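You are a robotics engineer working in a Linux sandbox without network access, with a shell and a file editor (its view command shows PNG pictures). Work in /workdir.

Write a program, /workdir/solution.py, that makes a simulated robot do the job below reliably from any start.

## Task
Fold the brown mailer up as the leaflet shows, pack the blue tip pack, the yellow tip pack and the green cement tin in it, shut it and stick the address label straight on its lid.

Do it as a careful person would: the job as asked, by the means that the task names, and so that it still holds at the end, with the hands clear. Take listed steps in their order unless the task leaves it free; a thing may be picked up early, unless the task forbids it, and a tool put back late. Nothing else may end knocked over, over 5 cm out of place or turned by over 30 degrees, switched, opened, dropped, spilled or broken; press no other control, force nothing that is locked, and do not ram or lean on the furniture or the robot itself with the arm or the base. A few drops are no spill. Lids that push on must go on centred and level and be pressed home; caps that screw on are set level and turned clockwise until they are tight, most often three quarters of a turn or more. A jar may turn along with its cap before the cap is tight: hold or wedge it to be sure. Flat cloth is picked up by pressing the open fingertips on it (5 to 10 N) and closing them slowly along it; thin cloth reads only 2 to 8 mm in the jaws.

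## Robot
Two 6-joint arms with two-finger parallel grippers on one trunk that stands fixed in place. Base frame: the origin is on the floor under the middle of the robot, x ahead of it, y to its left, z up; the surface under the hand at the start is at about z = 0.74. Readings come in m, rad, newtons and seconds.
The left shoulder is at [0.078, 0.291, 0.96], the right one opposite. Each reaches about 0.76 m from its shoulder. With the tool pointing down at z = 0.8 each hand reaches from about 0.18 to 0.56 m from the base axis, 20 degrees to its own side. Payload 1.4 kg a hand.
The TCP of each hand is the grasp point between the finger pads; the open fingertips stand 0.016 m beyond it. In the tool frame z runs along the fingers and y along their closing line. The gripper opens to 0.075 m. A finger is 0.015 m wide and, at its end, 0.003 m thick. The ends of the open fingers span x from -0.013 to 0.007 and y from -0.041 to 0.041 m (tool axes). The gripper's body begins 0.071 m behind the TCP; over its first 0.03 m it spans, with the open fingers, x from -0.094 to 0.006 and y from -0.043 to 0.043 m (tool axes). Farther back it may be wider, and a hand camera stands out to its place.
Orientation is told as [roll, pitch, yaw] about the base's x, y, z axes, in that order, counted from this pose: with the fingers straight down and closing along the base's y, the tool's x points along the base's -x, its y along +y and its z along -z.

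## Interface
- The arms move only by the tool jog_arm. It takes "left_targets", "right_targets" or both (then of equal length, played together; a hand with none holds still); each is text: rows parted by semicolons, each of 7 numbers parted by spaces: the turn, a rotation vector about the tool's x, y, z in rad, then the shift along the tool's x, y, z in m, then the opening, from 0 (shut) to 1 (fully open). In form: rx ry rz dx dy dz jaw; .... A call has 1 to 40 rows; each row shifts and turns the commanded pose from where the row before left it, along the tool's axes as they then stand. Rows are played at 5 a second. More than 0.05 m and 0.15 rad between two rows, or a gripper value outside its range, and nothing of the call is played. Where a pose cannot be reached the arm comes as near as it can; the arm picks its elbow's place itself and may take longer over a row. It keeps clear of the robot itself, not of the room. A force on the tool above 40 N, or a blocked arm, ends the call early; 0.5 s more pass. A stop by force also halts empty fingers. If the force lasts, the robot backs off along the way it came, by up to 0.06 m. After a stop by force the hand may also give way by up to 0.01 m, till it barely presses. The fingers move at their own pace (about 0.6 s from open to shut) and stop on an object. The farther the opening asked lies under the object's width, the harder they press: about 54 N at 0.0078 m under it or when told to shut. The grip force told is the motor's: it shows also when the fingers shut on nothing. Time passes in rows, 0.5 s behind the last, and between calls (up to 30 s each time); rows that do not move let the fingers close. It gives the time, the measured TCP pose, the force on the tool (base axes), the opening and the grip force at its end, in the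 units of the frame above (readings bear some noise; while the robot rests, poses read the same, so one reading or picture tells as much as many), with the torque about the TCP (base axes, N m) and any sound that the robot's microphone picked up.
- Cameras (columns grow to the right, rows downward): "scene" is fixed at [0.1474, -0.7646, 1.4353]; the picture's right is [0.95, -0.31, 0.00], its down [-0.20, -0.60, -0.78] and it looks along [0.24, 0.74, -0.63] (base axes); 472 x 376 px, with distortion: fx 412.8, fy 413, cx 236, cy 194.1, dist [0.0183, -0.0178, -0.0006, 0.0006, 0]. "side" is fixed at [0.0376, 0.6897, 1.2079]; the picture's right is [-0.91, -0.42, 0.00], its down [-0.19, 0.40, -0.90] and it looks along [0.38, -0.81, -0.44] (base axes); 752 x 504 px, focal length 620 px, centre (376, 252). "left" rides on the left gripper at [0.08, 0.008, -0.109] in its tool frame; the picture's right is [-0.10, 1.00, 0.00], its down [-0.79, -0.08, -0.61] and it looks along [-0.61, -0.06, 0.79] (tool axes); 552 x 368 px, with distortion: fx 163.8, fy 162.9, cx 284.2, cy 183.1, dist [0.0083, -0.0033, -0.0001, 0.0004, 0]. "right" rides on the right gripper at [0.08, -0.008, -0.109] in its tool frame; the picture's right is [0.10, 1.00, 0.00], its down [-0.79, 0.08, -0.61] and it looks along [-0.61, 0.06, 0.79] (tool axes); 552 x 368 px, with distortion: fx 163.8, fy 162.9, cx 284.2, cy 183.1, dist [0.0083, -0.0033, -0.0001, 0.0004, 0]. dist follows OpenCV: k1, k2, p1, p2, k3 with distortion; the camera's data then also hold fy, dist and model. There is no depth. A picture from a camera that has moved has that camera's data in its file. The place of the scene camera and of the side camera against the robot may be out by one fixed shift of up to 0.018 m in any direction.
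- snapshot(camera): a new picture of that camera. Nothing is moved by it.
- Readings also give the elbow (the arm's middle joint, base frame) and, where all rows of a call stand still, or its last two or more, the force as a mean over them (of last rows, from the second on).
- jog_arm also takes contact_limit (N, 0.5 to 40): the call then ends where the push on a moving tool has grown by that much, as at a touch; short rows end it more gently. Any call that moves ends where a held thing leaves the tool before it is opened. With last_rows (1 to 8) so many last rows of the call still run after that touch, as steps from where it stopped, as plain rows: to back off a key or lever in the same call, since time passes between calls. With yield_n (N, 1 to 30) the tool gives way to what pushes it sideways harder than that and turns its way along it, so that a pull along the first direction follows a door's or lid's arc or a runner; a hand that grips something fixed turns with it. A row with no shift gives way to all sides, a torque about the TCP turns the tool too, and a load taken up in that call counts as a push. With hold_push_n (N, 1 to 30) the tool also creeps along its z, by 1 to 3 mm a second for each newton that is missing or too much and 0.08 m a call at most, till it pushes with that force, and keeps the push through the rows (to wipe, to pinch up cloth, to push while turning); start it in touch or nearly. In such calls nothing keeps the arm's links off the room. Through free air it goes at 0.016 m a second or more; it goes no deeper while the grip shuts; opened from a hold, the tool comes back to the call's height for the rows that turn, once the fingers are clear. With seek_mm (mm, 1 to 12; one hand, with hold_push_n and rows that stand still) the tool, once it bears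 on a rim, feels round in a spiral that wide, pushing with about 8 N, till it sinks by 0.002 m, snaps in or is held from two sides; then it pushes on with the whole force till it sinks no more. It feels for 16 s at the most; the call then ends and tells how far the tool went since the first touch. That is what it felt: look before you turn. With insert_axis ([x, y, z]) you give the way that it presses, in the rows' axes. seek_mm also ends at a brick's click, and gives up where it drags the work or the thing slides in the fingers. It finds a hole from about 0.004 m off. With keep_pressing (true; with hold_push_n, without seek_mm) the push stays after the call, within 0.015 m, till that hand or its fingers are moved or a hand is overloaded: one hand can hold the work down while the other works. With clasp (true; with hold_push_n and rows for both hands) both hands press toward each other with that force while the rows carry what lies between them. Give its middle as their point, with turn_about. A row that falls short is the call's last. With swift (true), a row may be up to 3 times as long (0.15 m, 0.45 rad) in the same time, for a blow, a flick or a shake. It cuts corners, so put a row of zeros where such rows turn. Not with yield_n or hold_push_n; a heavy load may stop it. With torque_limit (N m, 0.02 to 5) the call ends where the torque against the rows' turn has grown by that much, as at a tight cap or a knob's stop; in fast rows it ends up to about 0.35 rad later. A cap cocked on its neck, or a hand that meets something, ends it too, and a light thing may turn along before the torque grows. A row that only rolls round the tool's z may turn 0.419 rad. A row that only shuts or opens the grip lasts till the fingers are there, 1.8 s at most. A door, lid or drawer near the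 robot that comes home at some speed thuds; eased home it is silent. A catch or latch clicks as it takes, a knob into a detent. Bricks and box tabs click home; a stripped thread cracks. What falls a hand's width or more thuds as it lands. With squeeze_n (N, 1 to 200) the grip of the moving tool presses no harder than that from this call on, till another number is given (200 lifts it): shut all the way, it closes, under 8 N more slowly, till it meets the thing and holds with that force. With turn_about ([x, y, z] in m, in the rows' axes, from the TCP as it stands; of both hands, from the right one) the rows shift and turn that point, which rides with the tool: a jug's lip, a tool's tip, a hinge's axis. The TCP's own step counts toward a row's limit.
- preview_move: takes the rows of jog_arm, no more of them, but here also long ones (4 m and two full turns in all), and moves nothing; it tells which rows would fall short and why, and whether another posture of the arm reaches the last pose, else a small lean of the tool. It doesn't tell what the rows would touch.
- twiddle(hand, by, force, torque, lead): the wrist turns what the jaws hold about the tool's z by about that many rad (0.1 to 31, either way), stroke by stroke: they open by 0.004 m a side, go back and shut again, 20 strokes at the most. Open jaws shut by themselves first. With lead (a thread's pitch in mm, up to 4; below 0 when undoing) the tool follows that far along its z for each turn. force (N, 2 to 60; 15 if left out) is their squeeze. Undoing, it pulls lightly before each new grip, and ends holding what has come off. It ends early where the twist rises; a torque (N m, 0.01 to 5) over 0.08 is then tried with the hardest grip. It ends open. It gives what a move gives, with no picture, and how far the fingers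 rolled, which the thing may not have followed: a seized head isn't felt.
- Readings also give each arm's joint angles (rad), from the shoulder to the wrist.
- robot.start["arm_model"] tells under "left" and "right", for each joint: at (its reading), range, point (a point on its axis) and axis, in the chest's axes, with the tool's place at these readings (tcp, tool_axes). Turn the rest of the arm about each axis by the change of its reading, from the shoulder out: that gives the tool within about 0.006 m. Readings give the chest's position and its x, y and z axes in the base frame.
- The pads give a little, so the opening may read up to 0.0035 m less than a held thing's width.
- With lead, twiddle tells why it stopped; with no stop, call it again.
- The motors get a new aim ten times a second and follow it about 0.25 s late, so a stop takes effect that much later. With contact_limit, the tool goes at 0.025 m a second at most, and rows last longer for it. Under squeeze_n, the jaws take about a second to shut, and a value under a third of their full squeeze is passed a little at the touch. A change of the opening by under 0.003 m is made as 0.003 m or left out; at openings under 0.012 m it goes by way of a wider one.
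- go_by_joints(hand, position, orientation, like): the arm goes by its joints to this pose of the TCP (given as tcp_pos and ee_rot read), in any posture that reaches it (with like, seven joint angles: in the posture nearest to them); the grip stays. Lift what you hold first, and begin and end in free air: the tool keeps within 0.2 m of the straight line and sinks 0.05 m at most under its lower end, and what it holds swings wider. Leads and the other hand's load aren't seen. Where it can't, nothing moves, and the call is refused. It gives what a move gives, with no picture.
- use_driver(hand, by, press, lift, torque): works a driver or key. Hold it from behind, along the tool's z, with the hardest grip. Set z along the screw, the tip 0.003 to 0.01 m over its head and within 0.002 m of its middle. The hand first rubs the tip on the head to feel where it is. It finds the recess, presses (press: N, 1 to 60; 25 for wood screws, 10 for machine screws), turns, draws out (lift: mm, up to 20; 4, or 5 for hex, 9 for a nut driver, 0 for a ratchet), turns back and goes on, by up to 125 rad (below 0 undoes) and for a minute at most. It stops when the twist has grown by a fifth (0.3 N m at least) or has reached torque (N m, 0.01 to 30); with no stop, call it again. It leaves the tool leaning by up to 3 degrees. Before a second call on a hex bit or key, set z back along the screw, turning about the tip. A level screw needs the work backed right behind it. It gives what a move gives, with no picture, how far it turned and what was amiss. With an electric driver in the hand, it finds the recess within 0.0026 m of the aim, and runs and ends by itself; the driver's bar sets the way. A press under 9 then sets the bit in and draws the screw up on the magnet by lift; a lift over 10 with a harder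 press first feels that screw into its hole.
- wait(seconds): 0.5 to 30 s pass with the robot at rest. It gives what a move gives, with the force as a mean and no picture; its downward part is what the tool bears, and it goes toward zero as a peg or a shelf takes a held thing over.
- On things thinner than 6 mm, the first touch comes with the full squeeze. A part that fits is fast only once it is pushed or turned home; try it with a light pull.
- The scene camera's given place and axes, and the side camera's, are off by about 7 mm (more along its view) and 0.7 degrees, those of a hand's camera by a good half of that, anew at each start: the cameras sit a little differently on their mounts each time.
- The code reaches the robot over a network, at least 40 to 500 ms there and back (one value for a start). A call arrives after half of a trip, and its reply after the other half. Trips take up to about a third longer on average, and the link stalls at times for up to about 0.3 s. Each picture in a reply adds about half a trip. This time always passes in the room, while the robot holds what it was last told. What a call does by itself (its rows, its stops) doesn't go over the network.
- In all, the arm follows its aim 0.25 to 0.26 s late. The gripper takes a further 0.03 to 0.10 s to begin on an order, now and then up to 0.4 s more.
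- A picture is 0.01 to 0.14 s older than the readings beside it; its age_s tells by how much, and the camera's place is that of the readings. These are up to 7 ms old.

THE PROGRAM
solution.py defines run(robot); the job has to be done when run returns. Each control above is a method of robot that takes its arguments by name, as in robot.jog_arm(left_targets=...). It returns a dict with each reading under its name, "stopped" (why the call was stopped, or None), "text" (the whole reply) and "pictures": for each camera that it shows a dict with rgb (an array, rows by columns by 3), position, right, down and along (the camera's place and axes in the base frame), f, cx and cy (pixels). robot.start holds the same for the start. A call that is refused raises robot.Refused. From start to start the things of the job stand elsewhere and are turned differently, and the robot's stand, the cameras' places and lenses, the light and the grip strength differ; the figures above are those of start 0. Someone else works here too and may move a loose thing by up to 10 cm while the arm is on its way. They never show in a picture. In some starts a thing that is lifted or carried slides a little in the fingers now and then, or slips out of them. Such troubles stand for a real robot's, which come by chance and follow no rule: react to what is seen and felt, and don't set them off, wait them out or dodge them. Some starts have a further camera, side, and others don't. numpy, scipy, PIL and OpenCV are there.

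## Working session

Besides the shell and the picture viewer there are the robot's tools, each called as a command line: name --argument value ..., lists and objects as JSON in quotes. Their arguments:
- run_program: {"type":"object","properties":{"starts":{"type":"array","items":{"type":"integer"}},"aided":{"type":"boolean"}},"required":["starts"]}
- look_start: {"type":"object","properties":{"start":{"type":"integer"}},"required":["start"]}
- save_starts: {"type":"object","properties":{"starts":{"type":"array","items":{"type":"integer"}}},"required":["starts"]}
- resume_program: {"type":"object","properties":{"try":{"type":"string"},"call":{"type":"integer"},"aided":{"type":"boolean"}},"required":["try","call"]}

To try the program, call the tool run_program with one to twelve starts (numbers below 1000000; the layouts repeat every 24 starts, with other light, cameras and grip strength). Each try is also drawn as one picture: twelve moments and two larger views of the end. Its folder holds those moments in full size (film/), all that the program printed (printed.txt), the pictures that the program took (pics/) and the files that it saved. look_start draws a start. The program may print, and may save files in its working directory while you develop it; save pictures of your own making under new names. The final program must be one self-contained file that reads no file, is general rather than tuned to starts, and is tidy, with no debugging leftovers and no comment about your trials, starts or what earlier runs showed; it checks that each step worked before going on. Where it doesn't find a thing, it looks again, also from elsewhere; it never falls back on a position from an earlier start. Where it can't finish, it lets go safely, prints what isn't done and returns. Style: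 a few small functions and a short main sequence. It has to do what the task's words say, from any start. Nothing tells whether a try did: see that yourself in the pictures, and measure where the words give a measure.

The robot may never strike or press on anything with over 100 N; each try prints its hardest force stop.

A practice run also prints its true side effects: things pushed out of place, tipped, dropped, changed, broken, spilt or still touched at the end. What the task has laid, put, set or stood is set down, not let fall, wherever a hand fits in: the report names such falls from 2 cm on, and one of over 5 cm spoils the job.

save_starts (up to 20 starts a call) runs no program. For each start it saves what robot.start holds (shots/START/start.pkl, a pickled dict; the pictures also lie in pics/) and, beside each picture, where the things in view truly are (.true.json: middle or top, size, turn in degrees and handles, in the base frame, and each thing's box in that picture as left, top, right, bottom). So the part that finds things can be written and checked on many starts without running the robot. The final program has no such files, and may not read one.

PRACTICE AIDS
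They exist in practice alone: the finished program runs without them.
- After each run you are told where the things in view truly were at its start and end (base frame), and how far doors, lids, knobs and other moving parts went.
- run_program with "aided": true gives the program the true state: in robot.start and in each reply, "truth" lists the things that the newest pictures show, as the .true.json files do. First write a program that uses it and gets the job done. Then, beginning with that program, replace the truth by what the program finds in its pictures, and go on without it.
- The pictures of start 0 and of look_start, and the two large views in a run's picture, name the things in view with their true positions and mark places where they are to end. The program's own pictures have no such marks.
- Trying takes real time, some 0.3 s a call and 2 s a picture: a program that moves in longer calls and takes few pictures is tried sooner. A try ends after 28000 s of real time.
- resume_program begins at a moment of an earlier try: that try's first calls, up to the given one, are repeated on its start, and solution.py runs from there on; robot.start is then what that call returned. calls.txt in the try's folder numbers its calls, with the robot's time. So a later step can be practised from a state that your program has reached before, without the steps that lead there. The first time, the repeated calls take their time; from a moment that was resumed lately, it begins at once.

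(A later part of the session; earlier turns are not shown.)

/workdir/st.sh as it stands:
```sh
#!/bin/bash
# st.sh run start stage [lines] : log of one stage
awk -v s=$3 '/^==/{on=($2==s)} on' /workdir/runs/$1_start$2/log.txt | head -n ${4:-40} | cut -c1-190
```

```bash
cd /workdir; cat src/g_place.py src/z_main.py
```

```text
# ---------------------------------------------------------------- making room

MIDWAY = np.array([.395, -.01, -90])
FLOOR = np.array([(u, v, 0) for u, v in product((-.04, 0, .04), np.arange(-.05, .28, .04))])
FINGER_ROOM = [('front', (.17, -.09, 0)), ('front', (.13, -.135, 0))] + [
    (f'{side} {name}', (s * u, v, z)) for side, s in SIDES.items() for name, u, v, z in
    [('outer', .275, -.015, 0), ('outer', .275, .015, 0), ('back ear', .173, .09, 0), ('back ear', .215, .095, .06), ('wing', .23, 0, .07)]]
HANDLES = [(0, 'outer', .135, 0), (0, 'back ear', .118, .09), (0, 'front ear', .118, -.09), (.2, 'base', .07, 0), (.25, 'back', .07, .09)]


def leaning(tilt, yaw=0):
    """Tool axes with the jaws level and the fingers pointing down and ahead."""
    return turn(Z, yaw) @ turn(U, tilt) @ axes(-Z, -V)


def laid_at(places, points):
    """Points of the mailer when it lies at some places."""
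    return np.concatenate([points @ R.T + t for R, t in starmap(placed, places)])


def lack(room, need):
    return max(1 - room / need, 0)


class Placer(Handler):
    def handles(self, name, goal, square):
        """Ways to slide an item to a place: with two fingertips on its top or, if it is too far for that, between the fingers."""
        (centre, yaw), (R, t) = self.place_of(name), self.pose
        out, start, end = (p * [1, 1, 0] for p in (centre - (self.arms['left'].foot - t) @ R, centre, (goal - t) @ R))
        heading, spin = deg(np.arctan2(-out[0], out[1])), (-yaw % 180 - 90) * (square and name != TIN)
        top, pull = Z * SIZES[name][2] - .008 * unit(out), 2 * unit(end - start) - 5 * Z
        for tilt, swing, share in product((5, 20, 35), (-30, -15, 0, 15, 30), (1, .5, 0)):
            yield tilt / 300 + abs(swing) / 200 + (1 - share) * abs(spin) / 200, [
                Aim(start + top, leaning(tilt, heading + swing), .022, pull, HEEL),
                Aim(end + top, leaning(min(tilt, 25) if square else tilt, heading + swing + share * spin), .022, pull, HEEL)]
        along, end_of = (heading, NONE) if name == TIN else (heading + (yaw - heading) % 180 - 90, .024 * V)
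        for tilt, skew, share in product((35, 42, 48, 52, 55), (-25, 0, 25), (1, .5, 0)):
            last = (along + skew) * (1 - share)
            yield .4 + abs(skew) / 100 + abs(last) / 300, [
                Aim(start - turn(Z, along) @ end_of + .012 * Z, leaning(tilt, along + skew), OPEN),
                Aim(end - turn(Z, last) @ end_of + .012 * Z, leaning(tilt, last), OPEN)]

    def shift(self, name, goal, square=False):
        """Slides an item to a place; with square, it is turned to lie fore and aft."""
        ways = list(self.handles(name, goal, square))
        best = self.rank('left', ways, [{}], [name, 'leaflet'], least=-.06)[0]
        self.trace('pair', best, best)
        self.approach('left', ways[best.index][1][0].by(Z * .045), look=False)
        self.sight('left', name, closely=False)
        start, end = list(self.handles(name, goal, square))[best.index][1]
        if start.force.any():
            self.move(left=[start.by(Z * h, force=NONE) for h in (.008, .004, .001)] + [start.but(force=-5 * Z), start, end], step=.015, push=3)
            self.leave('left')
        else:
            jaw = SIZES[name][1] - .012
            self.move(left=[start.by(Z * .004), start] + [start.but(jaw=jaw)] * 5, step=.008, squeeze=10)
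            self.trace('pinch', 'left')
            self.move(left=[end.by(Z * .002, jaw=jaw), end.but(jaw=jaw)], step=.008)
            self.let_go('left', OPEN, .02, .045)
        self.things[name] = self.things[name].moved(*goal[:2], self.things[name].yaw)
        self.locate(name)

    def carried_to(self, aim, place):
        """Aims that ride with the mailer from where it lies to a place."""
        R, t = self.pose
        return [aim.moved(R.T @ T, (s - t) @ R) for T, s in starmap(placed, np.linspace(self.state[POSE], place, 4))]

    def slide(self, place):
        """Drags the mailer to a place with the fingertips of both hands on its lid if it is shut, else on its flat parts."""
        flat, options = [name for name, (R, _) in fold(self.angles).items() if R[2, 2] > .997], {}
        for hand, s in SIDES.items():
            if 'lid' in self.locked:
                stands = self.stands(hand, [(0, (s * .072, v)) for v in (-.025, 0, .025)], height=LID)
            else:
                stands = self.stands(hand, [(cost, (s * u, v)) for cost, name, u, v in HANDLES if name in flat or f'{hand} {name}' in flat])
            options[hand] = [(cost, self.carried_to(aim.but(force=-7 * Z), place)[::3]) for cost, (aim,) in stands]
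        chosen = self.pair(*(self.rank(hand, options[hand], [{}], ['lid'], keep=60) for hand in HANDS))
        aims = {hand: options[hand][k][1][0] for hand, k in zip(HANDS, chosen)}
        for hand in HANDS:
            self.touch_down(hand, aims[hand], push=3)
        ways = {hand: self.carried_to(aim, place) for hand, aim in aims.items()}
        self.move(step=.01, push=3, **{hand: [b.but(force=b.force + 3 * unit(b.p - a.p)) for a, b in zip(way, way[1:])] + way[-1:]
                                       for hand, way in ways.items()})
        self.move(**{hand: way[-1].by((way[-1].p - self.felt(hand).p) * [1, 1, 0]) for hand, way in ways.items()})
        self.state[POSE] = place
        for hand in HANDS:
            self.leave(hand)
        self.unsettle(.006, 2)
        self.look(*HANDS, 'scene')

    def take_wall(self, hand):
        """Takes a finished side wall between the fingers."""
        grip = Aim([SIDES[hand] * .095, -.01, .05], leaning(29))
        self.pinch(hand, grip, high=.016)
        return grip

    def take_ear(self, hand):
        """Pinches an ear that stands on the flat back wall."""
        grips = [Aim([SIDES[hand] * .095, .092, .028], leaning(tilt), force=-1.5 * Z) for tilt in range(10, 31, 5)]
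        grip = grips[self.pick(hand, [(k / 50, [grip]) for k, grip in enumerate(grips)], [{}], [hand + ' back ear'])]
        self.pinch(hand, grip)
        return grip

    def tow(self, place):
        """Draws the mailer to a place by a finished side wall, or else by an ear."""
        hand = 'left' if self.state[POSE][1] > place[1] and ('left outer' in self.locked or not self.locked) else 'right'
        self.park(OTHER[hand])
        self.move(**{hand: self.carried_to((self.take_wall if self.locked else self.take_ear)(hand), place)}, step=.01)
        self.state[POSE] = place
        self.let_go(hand, back=.08)
        self.unsettle(.006, 2)
        self.look(hand, 'scene')

    def bring(self, place):
        """Moves the mailer toward a place, by at most a moderate turn."""
        way = place - self.state[POSE]
        standing = 'lid' not in self.locked and min(self.angles['left outer'], self.angles['right outer']) > 20
        (self.tow if standing else self.slide)(self.state[POSE] + way / np.ceil(abs(way[2]) / 32 + .01))

    def shape(self):
        """Points all over the mailer as it is folded now, and points where the fingers will still need room."""
        solid = Solid((np.eye(3), NONE), self.angles)
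        rim = apply(solid.turns[RIM_PANEL], RIM_POINT) + solid.shifts[RIM_PANEL]
        floor = FLOOR[FLOOR[:, 1] < (1 if self.angles['back'] < 30 else .05)]
        return np.vstack([rim[::2], floor]), np.array([point for name, point in FINGER_ROOM if self.angles[name] < 30])

    def crowding(self, places, sheet, fingers):
        """What it costs to move the mailer through some places and to work on it at the last one; also the items in the way."""
        points = np.vstack([laid_at(places, sheet), laid_at(places[-1:], fingers)])
        room, feeder = {name: self.things[name].gaps(points).min() for name in ITEMS}, self.blocks()['feeder'].gaps(points)
        blocking = [name for name in ITEMS if room[name] < .003 and name not in self.stuck]
        cost = sum(.3 if name in blocking else .04 * lack(room[name], .015) + 40 * max(-room[name], 0) for name in ITEMS)
        cost += lack(feeder.min(), .01) + .5 * lack(feeder[-len(fingers):].min(), .045)
        cost += 20 * (max(points[:, 0].max() - self.depth, 0) + max(self.edge - .03 - points[:, 0].min(), 0))
        return cost, blocking

    def plan(self, fuss, sheet, fingers):
        """Chooses the working place, and the places on the way there. Gives also the items that have to make way."""
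        def awkward(home):
            room = laid_at([home], fingers)
            return (fuss * abs(home - MIDWAY) @ [1, 1, .005]
                    + 50 * (max(self.edge - room[:, 0].min(), 0) + max(room[:, 1].max() - self.brink, 0)))

        def swept(path):
            return np.vstack([np.linspace(a, b, 8) for a, b in zip([here, *path], path)])
        here, crowding = self.state[POSE].copy(), partial(self.crowding, sheet=sheet, fingers=fingers)
        homes = np.array(list(product(np.arange(.395, .466, .01), np.arange(-.12, .111, .01), range(-100, -79, 5))))
        homes = sorted(homes, key=lambda home: awkward(home) + crowding([home])[0])[:12]
        detours = list(product((-.03, 0, .03), (-.06, -.03, 0, .03), (-10, 0, 10)))
        paths = [path for home in homes for path in [[home]] + [[(here + home) / 2 + detour, home] for detour in detours]]
        path = min(paths, key=lambda path: awkward(path[-1]) + crowding(swept(path))[0] + .04 * len(path)
                   + .5 * separation(np.array([here, *path[:-1]]), np.array(path)).sum())
        return path, swept(path), crowding(swept(path))[1]

    def refuges(self, name, needed, near, square=False):
        """The places near another one to which an item can be slid, clear of some points; the best comes first."""
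        def cost(goal):
            way = [item.moved(*p) for p in np.linspace([*item.centre[:2], yaw], [*goal[:2], 0 if square else yaw], 6)[1:]]
            corners = way[-1].corners()
            return (norm(goal - near) + lack(way[-1].gaps(needed).min(), .015) + .3 * lack(way[-1].gaps(others).min(), .025)
                    + lack(min(block.gaps(np.vstack([lying, others])).min() for block in way) + .01, .012)
                    + 50 * (max(self.edge - corners[:, 0].min(), 0) + max(corners[:, 1].max() - self.brink, 0) + max(goal[0] - self.depth, 0)))
        item, lying = self.things[name], laid_at([self.state[POSE]], self.shape()[0])
        yaw = (item.yaw + 90) % 180 - 90
        others = np.vstack([thing.corners() for other, thing in self.things.items() if other != name])
        goals = near + [(dx, dy, 0) for dx, dy in product(np.arange(-.15, .151, .015), repeat=2)]
        costs = np.array([cost(goal) for goal in goals])
        return list(goals[costs.argsort()][:(costs < .7).sum()])

    def survey(self):
        """Finds the things, and notes how far the table and the free room are known to reach."""
        for name in (LABEL, *ITEMS):
            self.locate(name)
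        sheet = laid_at([self.state[POSE]], self.shape()[0])
        points = np.vstack([sheet, *(self.things[name].corners() for name in ITEMS)])
        self.edge, self.brink = points[:, 0].min() - .002, points[:, 1].max() + .02
        self.depth = max(self.depth, sheet[:, 0].max())

    def lay_out(self, fuss=2.5):
        """Slides the mailer to a working place where both hands get at it, and the items out of its way.
        The more fuss, the more trouble is taken for the very best place."""
        self.stuck, self.fuss, (sheet, fingers) = set(), fuss, self.shape()
        for _ in range(10):
            path, places, blocking = self.plan(fuss, sheet, fingers)
            self.trace('plan', np.round(path, 3), blocking)
            self.home, needed = path[-1], np.vstack([laid_at(places[::-2], sheet), laid_at(path[-1:], fingers)])
            goals = blocking and self.refuges(blocking[0], needed, self.things[blocking[0]].centre)
            if goals and norm(goals[0] - self.things[blocking[0]].centre) > .005:
                self.shift(blocking[0], goals[0])
            elif blocking:
                self.stuck.add(blocking[0])
            elif separation(self.state[POSE], self.home) > .012:
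                self.bring(path[0])
            else:
                return
        raise Failed('there is no room for the mailer')

    def settle(self, play=.025):
        """Brings the mailer back if it is off its working place; after a mishap, the items are looked for again."""
        if self.locked:
            for _ in range(4):
                if separation(self.state[POSE], self.home) > play:
                    self.bring(self.home)
        elif self.attempt or separation(self.state[POSE], self.home) > play:
            for name in ITEMS:
                self.locate(name)
            if separation(self.state[POSE], self.home) > play or self.crowding([self.state[POSE]], *self.shape())[1]:
                self.lay_out(self.fuss)


# ---------------------------------------------------------------- the job

def fold_up(bot):
    bot.persist(bot.calibrate)
    bot.persist(bot.survey)
    bot.persist(bot.lay_out)
    bot.persist(bot.stand_front, 'front', 'right front ear', tries=6)
    for hand in 'right', 'left':
        bot.persist(partial(bot.turn_front_ear, hand), hand + ' front ear')
    for hand in 'left', 'right':
        bot.persist(partial(bot.stand_back_ear, hand), hand + ' back ear')
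    for hand in 'right', 'left':
        bot.persist(partial(bot.start_side, hand), hand + ' outer', hand + ' inner')
    bot.persist(partial(bot.lay_out, 8))
    bot.persist(partial(bot.close_side, 'left'), 'back', 'front', *flap('left outer'))
    bot.persist(bot.close_last_side, *flap('right outer'))


def shut(bot):
    bot.persist(bot.bend_right_wing, 'right wing')
    bot.persist(bot.shut_lid, 'lid', 'tuck', 'left wing')


def label(bot):
    bot.persist(bot.present_lid)
    bot.persist(bot.stick_label)
    bot.persist(bot.press_label)
    bot.persist(bot.check_label, tries=2)


def run(robot):
    bot = Labeller(robot)
    job = [('fold the mailer', fold_up), ('pack it', Packer.pack_all), ('shut it', shut), ('label it', label)]
    try:
        while job:
            job[0][1](bot)
            job.pop(0)
    except (Failed, robot.Refused) as trouble:
        print(f'Not done, as {trouble}:', ', '.join(name for name, _ in job))
    bot.put_back()
```

```bash
cd /workdir && ./st.sh 127 75 16 70
```

```text
== 16 pack yellow tip pack call 458 t 746.9
  found ytp 0.32 [526 121] 67 err [3 -2] -0.2
  pair 15 15 0.27 [44 147 1 464] 0.27 [44 147 1 464] [99]
  found ytp 0.60 [525 121] 67 err [2 -3] -0.2
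  found ytp 0.34 [385 180] 3 err [2 -1] 0.6
  found ytp 0.51 [386 181] 2 err [3 0] -0.2
  pinch 473 l [-184 -22 6] d[-1 -2 -1] F[0 0 1] w49.5 | [339 15 741] -55 tilt0 
  look 480 lsS q0.89 n330 [342 12] -54.9 err[0 0] 0.1 LI2(2)
  FAILED 480 the mailer has moved
  look 486 lrsS q0.89 n563 [342 12] -54.9 err[0 0] 0.1 
  look 490 lrsS q0.89 n561 [343 12] -54.9 err[1 0] 0.0 
  look 492 l q0.99 n123 [344 12] -55.1 err[2 -1] -0.1 
  pinch 492 l [-195 -34 108] d[6 -1 3] F[0 1 -2] w49.5 | [339 15 741] -55 tilt0 
  look 498 lsS q0.90 n377 [419 -80] -55.9 err[2 0] -0.0 
  down 499 l [5 3 80] d[5 5 52] F[3 2 -14] w49.2 | [499 -177 741] -58 tilt0 
  pair 52 0 0.43 [116 116 12 259] 0.47 [235 123 149 218] [39]
  travel l 0.9 g [5 234] [5 234] [12 259]
  inside yellow tip pack 0.07466216216216216
```

```bash
cd /workdir && ./st.sh 127 75 15 40; ./st.sh 127 75 14 40; sed -n '455,505p' runs/127_start75/calls.txt | cut -c1-200
```

```text
== 15 pack blue tip pack call 436 t 706.7
  found btp 0.39 [638 125] 16 err [3 -1] 0.4
  found btp 0.57 [637 127] 15 err [2 1] 0.3
  pinch 444 l [-130 244 6] d[0 0 -1] F[0 0 0] w49.5 | [396 0 741] -90 tilt0 
  astray 446 l [-129 241 42] d[1 -3 -5] F[0 -1 1] w49.5 | [396 0 741] -90 tilt0 
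  anchor 448 left [-2 1 -3] 1.2
  look 450 l q0.97 n196 [400 -4] -89.9 err[1 -1] 0.0 
  pinch 450 l [-202 -18 104] d[-1 -1 -1] F[0 0 0] w49.5 | [396 0 741] -90 tilt0 
  look 453 l q0.85 n170 [401 -2] -89.8 err[2 1] 0.1 
  down 454 l [-37 6 8] d[-3 -6 -2] F[1 2 -3] w49.5 | [396 0 741] -90 tilt0 
  pair 26 0 0.51 [126 99 13 168] 0.47 [235 123 181 218] [118]
  inside blue tip pack 0.05664414414414414
== 14 pack green cement tin call 407 t 658.5
  look 410 r q0.95 n164 [398 -70] -89.0 err[2 -1] -0.0 
  pinch 411 r [96 -8 49] d[1 2 -1] F[0 -1 2] w8.9 | [392 -67 742] -88 tilt0 
  look 416 rs q0.90 n288 [401 -3] -89.9 err[2 0] 0.0 
  found gct 0.50 [329 171] 0 err [1 0] 70.9
  found gct 0.38 [332 170] 0 err [4 -1] 70.9
  pinch 424 l [-172 -71 5] d[1 -3 -2] F[-1 0 3] w55.4 | [396 0 741] -90 tilt0 
  look 428 l q0.97 n219 [400 -3] -89.9 err[1 -1] 0.0 
  pinch 428 l [-199 -33 104] d[1 -2 -1] F[0 0 0] w55.4 | [396 0 741] -90 tilt0 
  look 431 l q0.93 n187 [401 -2] -89.7 err[2 1] 0.2 
  down 432 l [32 -9 9] d[-2 -7 -1] F[0 1 -3] w54.8 | [396 0 741] -90 tilt0 
  pair 26 0 0.51 [126 99 13 168] 0.47 [235 123 181 218] [118]
  inside green cement tin 0.12094594594594595
455 738.6 s snapshot
456 741.6 s jog_arm
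457 746.9 s jog_arm
458 747.1 s snapshot
459 747.4 s snapshot
460 747.7 s snapshot
461 748.0 s snapshot
462 757.1 s jog_arm
463 757.2 s snapshot
464 757.5 s snapshot
465 762.7 s jog_arm
466 764.4 s jog_arm
467 764.6 s snapshot
468 764.9 s snapshot
469 765.2 s snapshot
470 771.1 s jog_arm
471 771.3 s snapshot
472 771.6 s snapshot
473 776.5 s jog_arm
474 776.7 s snapshot
475 777.9 s jog_arm
476 779.3 s jog_arm
477 779.4 s snapshot
478 779.8 s snapshot
479 780.1 s snapshot
480 780.5 s snapshot
481 783.9 s jog_arm
482 786.0 s jog_arm
483 786.2 s snapshot
484 786.5 s snapshot
485 786.8 s snapshot
486 787.1 s snapshot
487 787.8 s snapshot
488 788.0 s snapshot
489 788.4 s snapshot
490 788.7 s snapshot
491 793.6 s jog_arm
492 793.9 s snapshot
493 794.2 s snapshot
494 796.7 s jog_arm
495 796.9 s snapshot
496 797.3 s snapshot
497 797.6 s snapshot
498 797.9 s snapshot
499 804.6 s jog_arm
500 804.8 s snapshot
501 807.6 s jog_arm
502 816.7 s jog_arm
503 816.9 s snapshot
504 822.8 s jog_arm
505 825.2 s jog_arm
```

```bash
cd /workdir && cat src/e_move.py
```

```text
# ---------------------------------------------------------------- moving

NONE = np.zeros(3)
DOWN = np.diag([-1., 1, -1])
HEEL, TOE, PALM = TIP + .006 * U, TIP - .006 * U, np.array([.006, 0, -.057])
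OTHER = {'left': 'right', 'right': 'left'}
FINGERS = np.flatnonzero(HAND[:, 2] > -.045)
TIPS = np.flatnonzero(HAND[:, 2] > -.01)
Option = namedtuple('Option', 'index grade cost true told margins')


class Failed(Exception):
    """A step did not work out."""


class Aim:
    """Where a point of a hand is to be in the mailer's frame, and the force it is to exert there.
    With finger -1 or 1, the point rides on that finger."""

    def __init__(self, p, R, jaw=0., force=NONE, point=TIP, finger=0):
        self.p, self.R, self.jaw, self.force = np.array(p, float), R, jaw, np.array(force, float)
        self.point, self.finger = point, finger

    @property
    def spot(self):
        return self.point + V * self.finger * self.jaw / 2

    @property
    def tcp(self):
        return self.p - self.R @ self.spot

    def but(self, **changes):
        return Aim(**{**vars(self), **changes})

    def by(self, shift, **changes):
        return self.but(p=self.p + shift, **changes)

    def on(self, point, finger=0):
        """The same pose, told by another point of the hand."""
        same = self.but(point=point, finger=finger)
        return same.by(self.tcp - same.tcp)

    def moved(self, R, t):
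        return self.but(p=R @ self.p + t, R=R @ self.R, force=R @ self.force)

    def turned(self, point, axis, degrees):
        R = turn(axis, degrees)
        return self.moved(R, point - R @ point)

    def toward(self, end, step, push):
        """Aims on the straight way to another one, at most a step and a change of force apart."""
        start = self.on(end.point, end.finger)
        spin = log(start.R.T @ end.R)
        n = int(max(norm(end.p - start.p) / step, norm(spin) / .1, norm(end.force - start.force) / push,
                    abs(end.jaw - start.jaw) / .02) - 1e-6) + 1
        return [Aim(start.p + (end.p - start.p) * k, start.R @ exp(spin * k), start.jaw + (end.jaw - start.jaw) * k,
                    start.force + (end.force - start.force) * k, end.point, end.finger) for k in np.arange(1, n + 1) / n]


def stepped(start, way):
    """The poses from a start along a way, each within one row of the one before."""
    poses = [start]
    for p, R, jaw in way:
        p0, R0, _ = poses[-1]
        spin = log(R0.T @ R)
        n = int(max(norm(p - p0) / .048, norm(spin) / .145)) + 1
        poses += [(p0 + (p - p0) * k, R0 @ exp(spin * k), jaw) for k in np.arange(1, n + 1) / n]
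    return poses


def row(before, after):
    (p0, R0, _), (p, R, jaw) = before, after
    return ' '.join(f'{x:.6f}' for x in (*log(R0.T @ R), *(p - p0) @ R0, min(jaw / OPEN, 1)))


def graded(margins, ample):
    """A score for margins: the worst one counts most, and none counts beyond what is ample."""
    share = np.minimum(margins / ample, 1)
    return share.min(-1) + .1 * share.mean(-1)


class Mover:
    """Drives the soft arms. It needs arms, pose (the mailer's frame), angles and blocks."""
    AMPLE = np.array([.2, .01, .01, .01, .02])

    def __init__(self, robot):
        self.robot, self.last, self.clicks = robot, robot.start, 0
        self.command, self.goal, self.wanted, self.loads = {}, {}, {}, {}

    def joints(self, hand):
        return np.array(self.last[hand + '_joint angles'])[JOINTS]

    def measured(self, hand):
        """The tool's pose as it is read, and the opening last asked for."""
        R = Rotation.from_euler('xyz', self.last[hand + '_ee_rot']).as_matrix() @ DOWN
        return np.array(self.last[hand + '_tcp_pos']), R, self.goal[hand].jaw if hand in self.goal else OPEN

    def anchor(self, hand):
        """Tells a hand to be where it is. Rows are relative, and after a stop it is not known just where they start from."""
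        with suppress(self.robot.Refused):
            self.robot.go_by_joints(hand=hand, position=self.last[hand + '_tcp_pos'], orientation=self.last[hand + '_ee_rot'],
                                    like=self.last[hand + '_joint angles'])
        self.command[hand], self.wanted[hand] = self.measured(hand), self.joints(hand)

    def resume(self, *hands):
        """Takes the aims up from where the hands are."""
        for hand in hands:
            self.anchor(hand)
            self.goal[hand] = Aim(*self.arms[hand].true(self.joints(hand))[:2], self.command[hand][2], point=NONE)

    def astray(self, hand):
        """Whether a free hand is not where it is told to be."""
        return abs(self.joints(hand) - self.arms[hand].joints(*self.command[hand][:2])).max() > .025

    def aim(self, hand):
        """The hand's last aim."""
        R, t = self.pose
        return self.goal[hand].moved(R.T, -R.T @ t)

    def felt(self, hand):
        """The last aim as it came true: where the hand has got to and what force it exerts."""
        arm, goal, q = self.arms[hand], self.goal[hand], self.joints(hand)
        give = arm.effort(np.tile(q, (3, 1)), np.eye(3), goal.spot).T / (GAIN * FRICTION)[:, None]
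        force = goal.force + np.linalg.lstsq(give, (self.wanted[hand] - q) / FRICTION, rcond=None)[0]
        tcp, R = arm.true(q, arm.effort(q, force, goal.spot))[:2]
        return goal.but(p=tcp + R @ goal.spot, R=R, force=force).moved(self.pose[0].T, -self.pose[0].T @ self.pose[1])

    def solve(self, hand, aims):
        """Readings and joint torques for aims."""
        R, t = self.pose
        tcp, axes_, force, spot = (np.array([getattr(a, k) for a in aims]) for k in ('tcp', 'R', 'force', 'spot'))
        q, effort = self.arms[hand].readings(tcp @ R.T + t, R @ axes_, force @ R.T, spot)
        return q, effort * bearable(effort)[:, None]

    def holding(self, hand):
        return self.goal[hand].force[2] < -12

    def width(self, hand):
        return self.last[hand + '_width']

    def move(self, step=.02, push=6, squeeze=None, brace=False, **ways):
        """Takes one hand or both along straight lines through their aims.
        With brace, the hand that holds the mailer down pushes back as hard as the other one pushes."""
        paths, plans = {}, {}
        for hand, way in ways.items():
            paths[hand] = aims = [self.aim(hand)]
            for end in way if isinstance(way, list) else [way]:
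                aims += aims[-1].toward(end, step, push)
            if brace and self.holding(OTHER[hand]):
                hold = self.aim(OTHER[hand])
                paths[OTHER[hand]] = [hold.but(force=[*-.8 * a.force[:2], hold.force[2]]) for a in aims]
        for hand, aims in paths.items():
            q, effort = self.solve(hand, aims)
            if self.arms[hand].slack(q[1:]).min() < -.3:
                raise Failed(f'the {hand} hand cannot reach')
            rub, commands = np.zeros(6), []
            for change, command in zip(np.diff(q, axis=0), (q + effort / GAIN)[1:]):
                rub = np.where(abs(change) > 5e-4 if hand in ways else False, np.sign(change) * FRICTION, rub)
                commands.append(command + rub)
            plans[hand] = commands, [a.jaw for a in aims[1:]], q[-1], aims[-1]
        self.play(plans, **{'squeeze_n': squeeze} if squeeze else {})

    def play(self, plans, **limits):
        """Sends joint commands as poses of the tool."""
        ways = {}
        for hand, (commands, jaws, self.wanted[hand], end) in plans.items():
            arm, self.goal[hand] = self.arms[hand], end.moved(*self.pose)
            commands = np.clip(commands, np.maximum(arm.low + .02, [-9, -9, CRANK + .24, -9, -9, -9]), arm.high - .02)
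            ways[hand] = list(zip(*arm.chain(commands)[:2], jaws))
        while ways:
            ways = self.send(ways, limits)

    def send(self, ways, limits):
        """Makes one call, and gives what is left of the ways. Card that slides out of the jaws only interrupts them."""
        ways = {hand: stepped(self.command[hand], way) for hand, way in ways.items()}
        count = max(map(len, ways.values()))
        ways = {hand: (way + way[-1:] * count)[:count] for hand, way in ways.items()}
        self.last = self.robot.jog_arm(**{hand + '_targets': ';'.join(map(row, way, way[1:41])) for hand, way in ways.items()}, **limits)
        self.clicks += self.last['text'].count('click')
        trouble = self.last['stopped'] or ('out of reach' if 'out of reach' in self.last['text'] else '')
        slipped = re.search(r'row (\d+).*left the tool', trouble)
        if slipped and not self.loads:
            told, wanted = self.command, dict(self.wanted)
            self.command = {hand: self.measured(hand) for hand in HANDS}
            for hand in set(HANDS) - set(ways):
                self.send({hand: [told[hand]]}, limits)
            for hand in ways:
                self.anchor(hand)
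            self.wanted = wanted
            return {hand: way[int(slipped[1]):] for hand, way in ways.items()}
        if trouble:
            self.resume(*HANDS)
            raise Failed(f'a move was cut short: {trouble}')
        self.command.update({hand: way[:41][-1] for hand, way in ways.items()})
        return {hand: way[41:] for hand, way in ways.items() if count > 41}

    def follow(self, hand, at, marks, limit=10, steer=.5):
        """Tracks the aims at(mark) of a fold, and learns on the way how hard the card resists."""
        ahead = lambda m: unit(at(m + .5).p - at(m - .5).p)
        along, across = 0, NONE
        for before, mark in zip(marks, marks[1:]):
            self.move(**{hand: [at(m).but(force=at(m).force + along * ahead(m) + across) for m in ((before + mark) / 2, mark)]},
                      brace=True)
            extra = self.felt(hand).force - at(mark).force
            self.trace('step', hand, mark)
            if norm(extra) > limit:
                raise Failed('the card is jammed')
            along = extra @ ahead(mark)
            across = steer * (extra - along * ahead(mark))

    # ---- finding room for the hands

    def margins(self, hand, q, jaws, states, touch=()):
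        """For readings [..., step, joint]: the margins to joint ends, table, stand, card and other things."""
        R, t = self.pose
        centres, radii = self.arms[hand].balls(q, jaws)
        local, n = (centres - t) @ R, len(HAND)
        working = np.r_[FINGERS, n + len(LINKS):len(radii)]
        card = np.full(q.shape[:-1], 1.)
        for k, state in enumerate(states):
            step = k if len(states) > 1 else slice(None)
            for name, gaps in card_gaps(local[..., step, :, :], radii, {**self.angles, **state}).items():
                card[..., step] = np.minimum(card[..., step], np.delete(gaps, working if name in touch else [], -1).min(-1))
        things = np.min([(block.gaps(centres) - radii).min(-1) for name, block in self.blocks().items() if name not in touch], 0)
        return np.stack([self.arms[hand].slack(q), np.delete(centres[..., 2] - radii, TIPS, -1).min(-1) - TABLE,
                         (np.maximum(centres[..., :n, 0] - .17, centres[..., :n, 2] - .85) - radii[:n]).min(-1),
                         card, things], -1)

    def rank(self, hand, options, states, touch=(), keep=12, least=0):
        """The best of some options, each a cost and a list of aims: score, aims, true and commanded spheres."""
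        arm, (costs, ways) = self.arms[hand], zip(*options)
        q, effort = (x.reshape(len(ways), -1, 6) for x in self.solve(hand, [a for way in ways for a in way]))
        able = np.flatnonzero(np.minimum(arm.slack(q), arm.slack(q + effort / GAIN) + .1).min(1) > least)
        if not len(able):
            raise Failed(f'the {hand} hand cannot reach')
        jaws = np.array([[a.jaw for a in way] for way in ways])
        steps = np.arange(max(len(states), q.shape[1])) % q.shape[1]
        margins = self.margins(hand, q[able][:, steps], jaws[able][:, steps], states, touch).min(1)
        grades, costs = graded(margins, self.AMPLE), np.array(costs)[able]
        return [Option(k, grades[i], costs[i], arm.balls(q[k], jaws[k]), arm.balls((q + effort / GAIN)[k], OPEN), margins[i])
                for i in np.argsort(costs - grades)[:keep] for k in [able[i]]]

    def pair(self, first, second):
        """The indices of the two ranked options, one for each hand, that go best together."""
        def score(a, b, gap=1.):
            return min(a.grade, b.grade, 1.1 * (gap - .015) / .025) + .1 * (a.grade + b.grade) - a.cost - b.cost
        best = -np.inf, None, None
        for a, b in sorted(product(first, second), key=lambda both: -score(*both))[:8000]:
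            if score(a, b) <= best[0]:
                break
            gap = gap_between(a.told, b.told).min()
            if score(a, b, gap) > best[0]:
                best = max(best, (score(a, b, min(gap, gap_between(a.true, b.true).min())), a, b), key=lambda found: found[0])
        a, b = best[1:]
        self.trace('pair', a, b)
        return a.index, b.index

    def travel(self, hand, aim):
        """Takes a hand through free air to an aim, and sees that it gets there."""
        for _ in range(2):
            if self.astray(hand):
                self.trace('astray', hand)
                self.resume(hand)
            self.route(hand, aim)
            if not self.astray(hand):
                break

    def route(self, hand, aim):
        """Goes to an aim by the joints and around what is in the way. The hand leans if it cannot reach."""
        arm, other, (R, t) = self.arms[hand], OTHER[hand], self.pose
        across = np.cross(aim.p + (t - arm.foot) @ R, Z)
        aims = [aim.turned(aim.p, across, lean).but(force=NONE) for lean in range(0, 25, 3)]
        ends = self.solve(hand, aims)[0]
        choice = np.minimum(arm.slack(ends), -.02).argmax()
        start, end, aim = self.wanted[hand], ends[choice], aims[choice]
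        if arm.slack(end) < -.2:
            raise Failed(f'the {hand} hand cannot reach')
        blocked = [self.arms[other].balls(q, OPEN) for q in (self.joints(other), self.arms[other].joints(*self.command[other][:2]))]
        random, share = np.random.default_rng(0), np.linspace(0, 1, 7)[:, None]
        for count, spread in (1, 0), (40, .3), (150, .6):
            vias = start + (end - start) * np.array([[.3], [.7]]) + spread * np.array([.6, .7, .7, 1, 1, 1]) * (
                random.normal(size=(count, 1, 6)) + .4 * random.normal(size=(count, 2, 6)))
            nodes = np.concatenate([np.tile(start, (count, 1, 1)), vias, np.tile(end, (count, 1, 1))], 1)
            q = (nodes[:, :-1, None] + np.diff(nodes, axis=1)[:, :, None] * share).reshape(count, -1, 6)
            balls = arm.balls(q, OPEN)
            gap = np.minimum(*(gap_between(balls, b) for b in blocked)) - .01
            low = (balls[0][..., 2] - balls[1]).min(-1) - TABLE
            margins = np.dstack([self.margins(hand, q, aim.jaw, [{}]), gap, low])
            ample = np.array([.1, .03, .02, .03, .04, .03, .035])
            tips = balls[0][..., :1, :]
            need = np.minimum(*(margins[0, k] + .1 * norm(tips - tips[0, k], axis=-1) for k in (0, -1)))
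            need = np.minimum(need, ample * [0, 1, 1, 1, 1, 1, 1])
            lack = np.maximum((need - margins) / np.maximum(need, ample / 3), .1).max(1)
            best = (lack.max(1) + .03 * abs(np.diff(nodes, axis=1)).max(2).sum(1)).argmin()
            if lack[best].max() < .2:
                break
        self.trace('travel', hand, count, lack[best], margins[best])
        commands = [q for a, b in zip(nodes[best], nodes[best, 1:]) for q in np.linspace(a, b, int(abs(b - a).max() / .11) + 2)[1:]]
        jaws = np.where(np.arange(len(commands)) < len(commands) // 3, self.goal[hand].jaw, aim.jaw)
        self.play({hand: (commands, jaws, end, aim)})
```

```bash
cd /workdir && cat src/j_shut.py src/k_label.py
```

```text
# ---------------------------------------------------------------- shutting

class Shutter(Packer):
    def hold_tuck(self, hand):
        """Pinches the tuck flap from the side and presses the mailer down by it. Gives the aims that turn the flap, and how far."""
        def at(slant, a):
            aim = pinch_on('tuck', (s * .057, .272), -s * U, -s, s * slant, {**self.angles, 'tuck': a})
            return aim.on(TIP - .018 * aim.R.T @ crease('tuck', self.angles, a)[2]).but(force=V * a / 60 - 8 * Z)
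        s, start = SIDES[hand], self.angles['tuck']
        beside, ways = s * .05 * U, list(product(range(20, 71, 10), (84, 76, 68) if hand == 'right' else [start]))
        options = [(abs(slant - 45) / 300 - end / 25, [at(slant, start).by(beside)] + [at(slant, a) for a in np.linspace(start, end, 4)])
                   for slant, end in ways]
        slant, end = ways[self.pick(hand, options, [{'tuck': a} for a in (start, *np.linspace(start, ways[0][1], 4))], ['tuck'])]
        self.pinch(hand, at(slant, start), way=beside)
        self.move(**{hand: at(slant, start)})
        return [at(slant, a) for a in steps(start, end, 8)], end

    def bend_wing(self, hand, angle=165):
        """Sweeps a wing forward and over, so that it stays square to the lid."""
        def at(pad, a):
            return pad(a, np.interp(a, [0, 60], [60, 38]), .015)
        name = hand + ' wing'
        start, (out, up) = self.angles[name], crease(name, self.angles, 0)[2:]
        pads, marks = pads_along(name, self.angles, [(0, SIDES[hand] * -.008)]), np.linspace(start, angle, 6)
        at = partial(at, pads[self.pick(hand, [(cost, [at(pad, a) for a in marks]) for cost, pad in pads],
                                        [{name: a} for a in marks], [name, 'lid'])][1])
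        behind = at(start).by(-crease(name, self.angles)[3] * .008)
        self.approach(hand, behind.by(out * .045))
        self.move(**{hand: [behind, at(start)]}, step=.012)
        self.follow(hand, at, steps(start, angle, 22), 12)
        self.trace('over', hand)
        self.move(**{hand: [at(a) for a in steps(angle, 85, 10)] + [at(85).by(out * .008 + up * .04)]})
        self.check(name, 86, 70)

    def bend_right_wing(self):
        self.home = MIDWAY
        self.settle(.01)
        self.park('right')
        self.look('left', 'scene', spans={'lid': (-5, 20)})
        self.hold_tuck('left')
        self.bend_wing('right')
        self.let_go('left')

    def turn_tuck(self):
        """The right hand holds the tuck flap while the left wing is bent, then turns it forward and keeps it so."""
        way, angle = self.hold_tuck('right')
        if self.angles['left wing'] < 70:
            self.bend_wing('left')
        self.move(right=way)
        self.trace('turned', 'right')
        self.angles['lid'] += 3
        self.check('tuck', angle - 3, 56, lid=(-5, 25))

    def corner(self, lid, tuck):
        """Where the near fingertip bears on the tuck flap, the lid's front corner, and where the far tip bears on the lid."""
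        crest, _, way, inside = crease('tuck', {**self.angles, 'lid': lid}, tuck)
        along, under = crease('lid', self.angles, lid)[2:]
        return crest + way * .035 - inside * CARD / 2, crest - under * CARD / 2, crest - along * .027 - under * CARD / 2

    def forked(self, u, swing, lid, tuck, play=.008):
        """The near fingertip on the tuck flap, and the far finger behind the lid."""
        near, *behind = self.corner(lid, tuck)
        R = turn(U, max(lid, 22)) @ turn(V, swing) @ axes(-Z, U * np.sign(u))
        far = np.sign(R[1, 1])
        span = ((behind - near) @ R[:, 1] * far).max() + play
        return Aim(near + u * U, R, span, -Z * np.interp(tuck, [50, 100], [0, 5]), finger=-far)

    def shut_lid(self):
        self.settle()
        self.park('right')
        if self.angles['lid'] < 60:
            self.tuck_in()
        else:
            stands = self.stands('left', [(0, (-.03, -.02))], height=LID)
            self.touch_down('left', stands[self.pick('left', stands, [{'lid': 90}], ['lid'])][1][0].but(force=-15 * Z), push=3)
        self.leave('left')
        self.angles.update(lid=90, tuck=89)
        self.look('left', *self.fixed, spans={'lid': (30, 80)})
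        if self.angles['lid'] < 82:
            raise Failed('the lid has not stayed shut')
        self.locked.update(dict.fromkeys(flap('lid'), 90))
        self.angles.update(self.locked)

    def tuck_in(self):
        """Folds the tuck flap in between two fingers, and swings the lid down until the flap is behind the front wall."""
        if self.angles['tuck'] < 56:
            self.turn_tuck()
        lid, tuck = self.angles['lid'], self.angles['tuck']
        leant, held = max(lid, 4), max(lid, 22)
        marks = [(lid, tuck), (leant, 90), (leant, 120), (held, 140, 0), (68, 140, 0)]
        ways = list(product((-.02, -.04, -.055), (0, -12, -24, -36)))
        options = [(abs(swing) / 200, [self.forked(u, swing, *m) for m in marks]) for u, swing in ways]
        aside = self.aim('right').by(U * .15 * self.goal['right'].force.any())
        way = ways[self.pick('left', options, [{'lid': m[0], 'tuck': m[1]} for m in marks], ['lid', 'tuck'], aside)]
        at = partial(self.forked, *way)
        self.approach('left', at(lid, tuck, .014).by(turn(U, lid) @ [0, .004, .03]))
        self.move(left=[at(lid, tuck, .014).by(Z * .006, force=NONE), at(lid, tuck, .012).but(force=-2 * Z)], step=.008)
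        self.trace('landed', 'left')
        if self.goal['right'].force.any():
            self.let_go('right', .014, .08)
            self.park('right')
        self.follow('left', partial(at, leant), steps(tuck, 120, 22))
        self.move(left=[at(max(lid, 12), 130, .004), at(held, 140, 0)], step=.01, squeeze=200)
        self.angles.update(lid=held, tuck=140)
        self.trace('sandwich', 'left')
        hinge, grip = crease('lid', self.angles)[0], self.felt('left')
        self.move(left=[grip.turned(hinge, U, a - held).but(force=-Z * np.interp(a, [26, 45], [6, 3])) for a in steps(held, 68, 6)], step=.01)
        self.trace('swung', 'left')
        self.press_lid(way[0], turn(U, -22) @ at(0, 0).R)

    def press_lid(self, u, upright):
        """Lets the tuck flap spring against the front wall, and pushes the lid home with the far finger."""
        def at(lid, tilt, jaw, force=4):
            return Aim(self.corner(lid, 0)[2] + u * U, turn(U, tilt) @ upright, jaw, -force * Z, finger=np.sign(upright[1, 1]))

        def easing(tuck):
            near, _, far = self.corner(68, tuck)
            return at(68, deg(np.arctan2((far - near)[2], (far - near)[1])), norm(far - near) if tuck > 120 else .036)
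        self.move(left=[easing(a) for a in (138, 125, 110)] + [at(68, 14, .038)], step=.01)
        self.trace('upright', 'left')
        self.move(left=at(68, 14, .07))
        self.trace('opened', 'left')
        self.move(left=[at(a, 14, .07, 5) for a in steps(68, 90, 4)], step=.004)
        self.move(left=[at(90, 14, .07, 15)] * 2, push=3)
        self.trace('closed', 'left')


# ---------------------------------------------------------------- the label

BITE, LIP, LABEL_AT = .012, .03, .02
LAYING = {1: np.array([.41, 0, -92]), -1: np.array([.425, 0, -48])}


def slanting(yaw, pitch, flip):
    """Tool axes with one finger above the other, pointing ahead and down; flip tells the camera's side."""
    return turn(Z, yaw) @ turn(U, -pitch) @ axes(V, U * flip)


def laid(flip, pitch, slope, slip=NONE):
    """The pinch when the label's far edge is in its place on the lid and its body slopes up from there."""
    def rise(a):
        return Z * np.sin(rad(a)) - V * np.cos(rad(a))
    length = SIZES[LABEL][1]
    far = [LABEL_AT, length / 2 + .0025 - slope / 8000, LID + .0005]
    return Aim(far + (length - LIP) * rise(slope) + (LIP - BITE) * rise(pitch), slanting(0, pitch, flip) @ turn(V, -slip[2]),
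               point=TIP + [slip[0], 0, slip[1]])


def hanging(hand, slip):
    """The corners of the label's lip and body in a hand. It has slipped along the tool's x and z, is spun in the jaws, and droops."""
    R = hand.R @ turn(V, slip[2])
    fold_ = hand.tcp + hand.R @ (TIP + [slip[0], 0, slip[1]]) + R[:, 2] * (LIP - BITE)
    way = R[:, 2] * np.cos(rad(slip[3])) - R[:, 1] * np.sign(R[2, 1]) * np.sin(rad(slip[3]))
    return np.array([[fold_ + R[:, 0] * side * SIZES[LABEL][0] / 2 + end for side in (-1, 1) for end in (NONE, far)]
                     for far in (-R[:, 2] * LIP, way * (SIZES[LABEL][1] - LIP))])


class Labeller(Shutter):
    def lifting(self, flip, pitch, lift):
        """The lower finger under the label's free end, which it has lifted by an angle."""
        centre, yaw = self.place_of(LABEL)
        R, way = slanting(yaw, pitch, flip), turn(Z, yaw) @ V
        edge = centre - way * (SIZES[LABEL][1] / 2 - LIP + LIP * np.cos(rad(lift))) + Z * LIP * np.sin(rad(lift))
        wide = np.clip((BITE * np.sin(rad(pitch)) + .012) / np.cos(rad(pitch)), .028, OPEN)
        return Aim(edge, R, np.interp(lift, [0, pitch - 12], [wide, .013]), point=TIP - BITE * Z, finger=-np.sign(R[:, 1] @ (Z + way)))

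    def below(self, flip, pitch, back=0.):
        aim = self.lifting(flip, pitch, 0)
        return aim.by(-Z * np.interp(pitch, [25, 80], [.008, .003]) - back * np.cos(rad(pitch)) ** .5 * unit(aim.R[:, 2] * [1, 1, 0]))

    def best_lift(self, flips):
        """The side for the camera and the pitch with which the hand gets at the label best."""
        ways = list(product(flips, range(25, 85, 5)))
        options = [(pitch / 100 + (flip < 0) * .15, [self.below(flip, pitch, .025), self.below(flip, pitch),
                                                     self.lifting(flip, pitch, pitch - 12)]) for flip, pitch in ways]
        best = self.rank('right', options, [{}], [LABEL, 'feeder'])[0]
        self.trace('pair', best, best)
        self.trace('lift', *ways[best.index])
        return ways[best.index]

    def present_lid(self):
        """Turns the mailer so that the hand can lay the label on it the way it has to take it."""
        self.park(*HANDS)
        self.locate(LABEL)
        self.flip = self.best_lift(LAYING)[0]
        self.home = LAYING[self.flip]
        self.settle()

    def take_label(self):
        """Lifts the label's free end with the lower finger, pinches it and peels the label off."""
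        self.park(*HANDS)
        self.locate(LABEL)
        way = flip, pitch = self.best_lift([self.flip])
        self.approach('right', self.below(*way, .025).by(Z * .04), look=False)
        self.sight('right', LABEL)
        self.move(right=[self.below(*way, .025), self.below(*way)], step=.01, squeeze=200)
        self.move(right=[self.lifting(*way, a) for a in steps(0, pitch - 12, 3.5)], step=.004)
        self.trace('snap', 'lifted')
        held = self.aim('right').on(TIP).but(jaw=0)
        self.move(right=[held] * 4, squeeze=20)
        self.trace('snap', 'held')
        self.loads['right'] = Load(self.goal['right'], -1, .003)
        self.move(right=held.by(unit(held.R[:, 2] * [1, 1, 0]) * .024 + Z * .1), step=.008)
        self.trace('snap', 'up')
        self.label_taken([self.view('right')])
        corners = (hanging(held, [0, 0, 0, 14])[1] - held.tcp) @ held.R
        self.arms['right'].load = np.c_[np.linspace(*np.linspace(corners[:2], corners[2:], 4).swapaxes(0, 1), 4).reshape(-1, 3), np.full(16, .004)]

    def label_taken(self, views):
        if self.spot(LABEL, views, .01):
            self.unload('right')
            raise Failed('the label has stayed on the feeder')

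    def label_slip(self):
        """Looks how the label hangs in the hand."""
        (R, t), hand, arm = self.pose, self.felt('right').moved(*self.pose), self.arms['right']
        corners = (hanging(hand, [0, 0, 0, 14])[1] - t) @ R
        normal = unit(np.cross(corners[1] - corners[0], corners[2] - corners[0]))
        self.watch('left', corners.mean(0), normal * np.sign(normal[2]))
        load, arm.load = arm.load, arm.load[:0]
        views, arm.load = [self.view(name) for name in ('left', *self.fixed)], load
        self.label_taken(views)
        seeds = [matched(LABEL, views, partial(hanging, hand), [0, 0, spin, droop], [1, 1, 600, 600], .005)
                 for spin, droop in product((-12, 0, 12), (5, 25))]
        slip = max(seeds, key=lambda found: found[1])[0]
        for width in .0025, .0015:
            slip, score = matched(LABEL, views, partial(hanging, hand), slip, [1, 1, 600, 600], width)
        self.trace('slip', slip * [1e3, 1e3, 1, 1], score)
        return slip

    def stick_label(self):
        """Lays the label on the lid, pins it there with the other hand and draws the fingers off it."""
        if not self.carries('right'):
            self.take_label()
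        self.look('left', *self.fixed)
        spots = [(aside * 4, (LABEL_AT - aside, v)) for aside, v in product((0, .015), (.032, .044))]
        pitches, stands = (22, 26, 30, 35, 40, 45), self.stands('left', spots, height=LID)
        pins = [(cost, [aim.but(force=-14 * Z)] * 2 + [aim.by(Z * .07 - U * .12, force=NONE)]) for cost, (aim,) in stands]
        ways = [partial(laid, self.flip, pitch) for pitch in pitches]
        options = [(pitch / 100, [at(0), at(0).by(-V * .04), at(40)]) for pitch, at in zip(pitches, ways)]
        choice, pin = self.pair(self.rank('right', options, [{}], ['lid', 'front', 'tuck']), self.rank('left', pins, [{}], ['lid'], keep=100))
        self.approach('right', ways[choice](40).by(Z * .03))
        at = partial(ways[choice], slip=self.label_slip())
        self.approach('left', pins[pin][1][2])
        self.unload('right')
        with suppress(Failed):
            self.move(right=[at(a) for a in steps(40, -1, 5)], step=.005)
            self.trace('snap', 'laid')
            self.touch_down('left', pins[pin][1][0], look=False)
            free = at(-1).on(TIP, -np.sign(at(0).R[2, 1])).but(jaw=.012)
            self.move(right=[free, free, free.by(-V * .045)], step=.004)
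            self.trace('snap', 'free')
            self.move(right=free.by(-V * .045 + Z * .05))
        self.back_off()

    def press_label(self):
        """Presses the label on, row by row."""
        rows = [Aim([LABEL_AT, v, LID], leaning(25, -25 if self.flip > 0 else -45), .04, -7 * Z, HEEL) for v in np.linspace(.047, -.047, 8)]
        self.approach('left', rows[0].by(Z * .03))
        self.move(left=[aim for row in rows for aim in (row.by(Z * .004, force=NONE), row.but(force=NONE), row, row,
                                                        row.by(Z * .007, force=NONE))], push=4)
        self.move(left=self.aim('left').by(Z * .04))

    def check_label(self):
        """Looks at the lid from above, and sees that the label is on it and straight."""
        def outline(place):
            return [Block(Z * LID, 0, SIZES[LABEL]).moved(*place).corners() @ R.T + t]
        self.watch('left', np.array([LABEL_AT, 0, LID]), Z)
        self.look('left', *self.fixed)
        views, (R, t), place = [self.view('left')], self.pose, [LABEL_AT, 0, 0]
        for width in .006, .003, .0015:
            place, score = matched(LABEL, views, outline, place, [1, 1, 1000], width)
        self.trace('label', np.round(place * [1e3, 1e3, 1], 1), score)
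        if score < 100 or abs(place[2]) > 6:
            raise Failed('the label is not straight on the lid')
```

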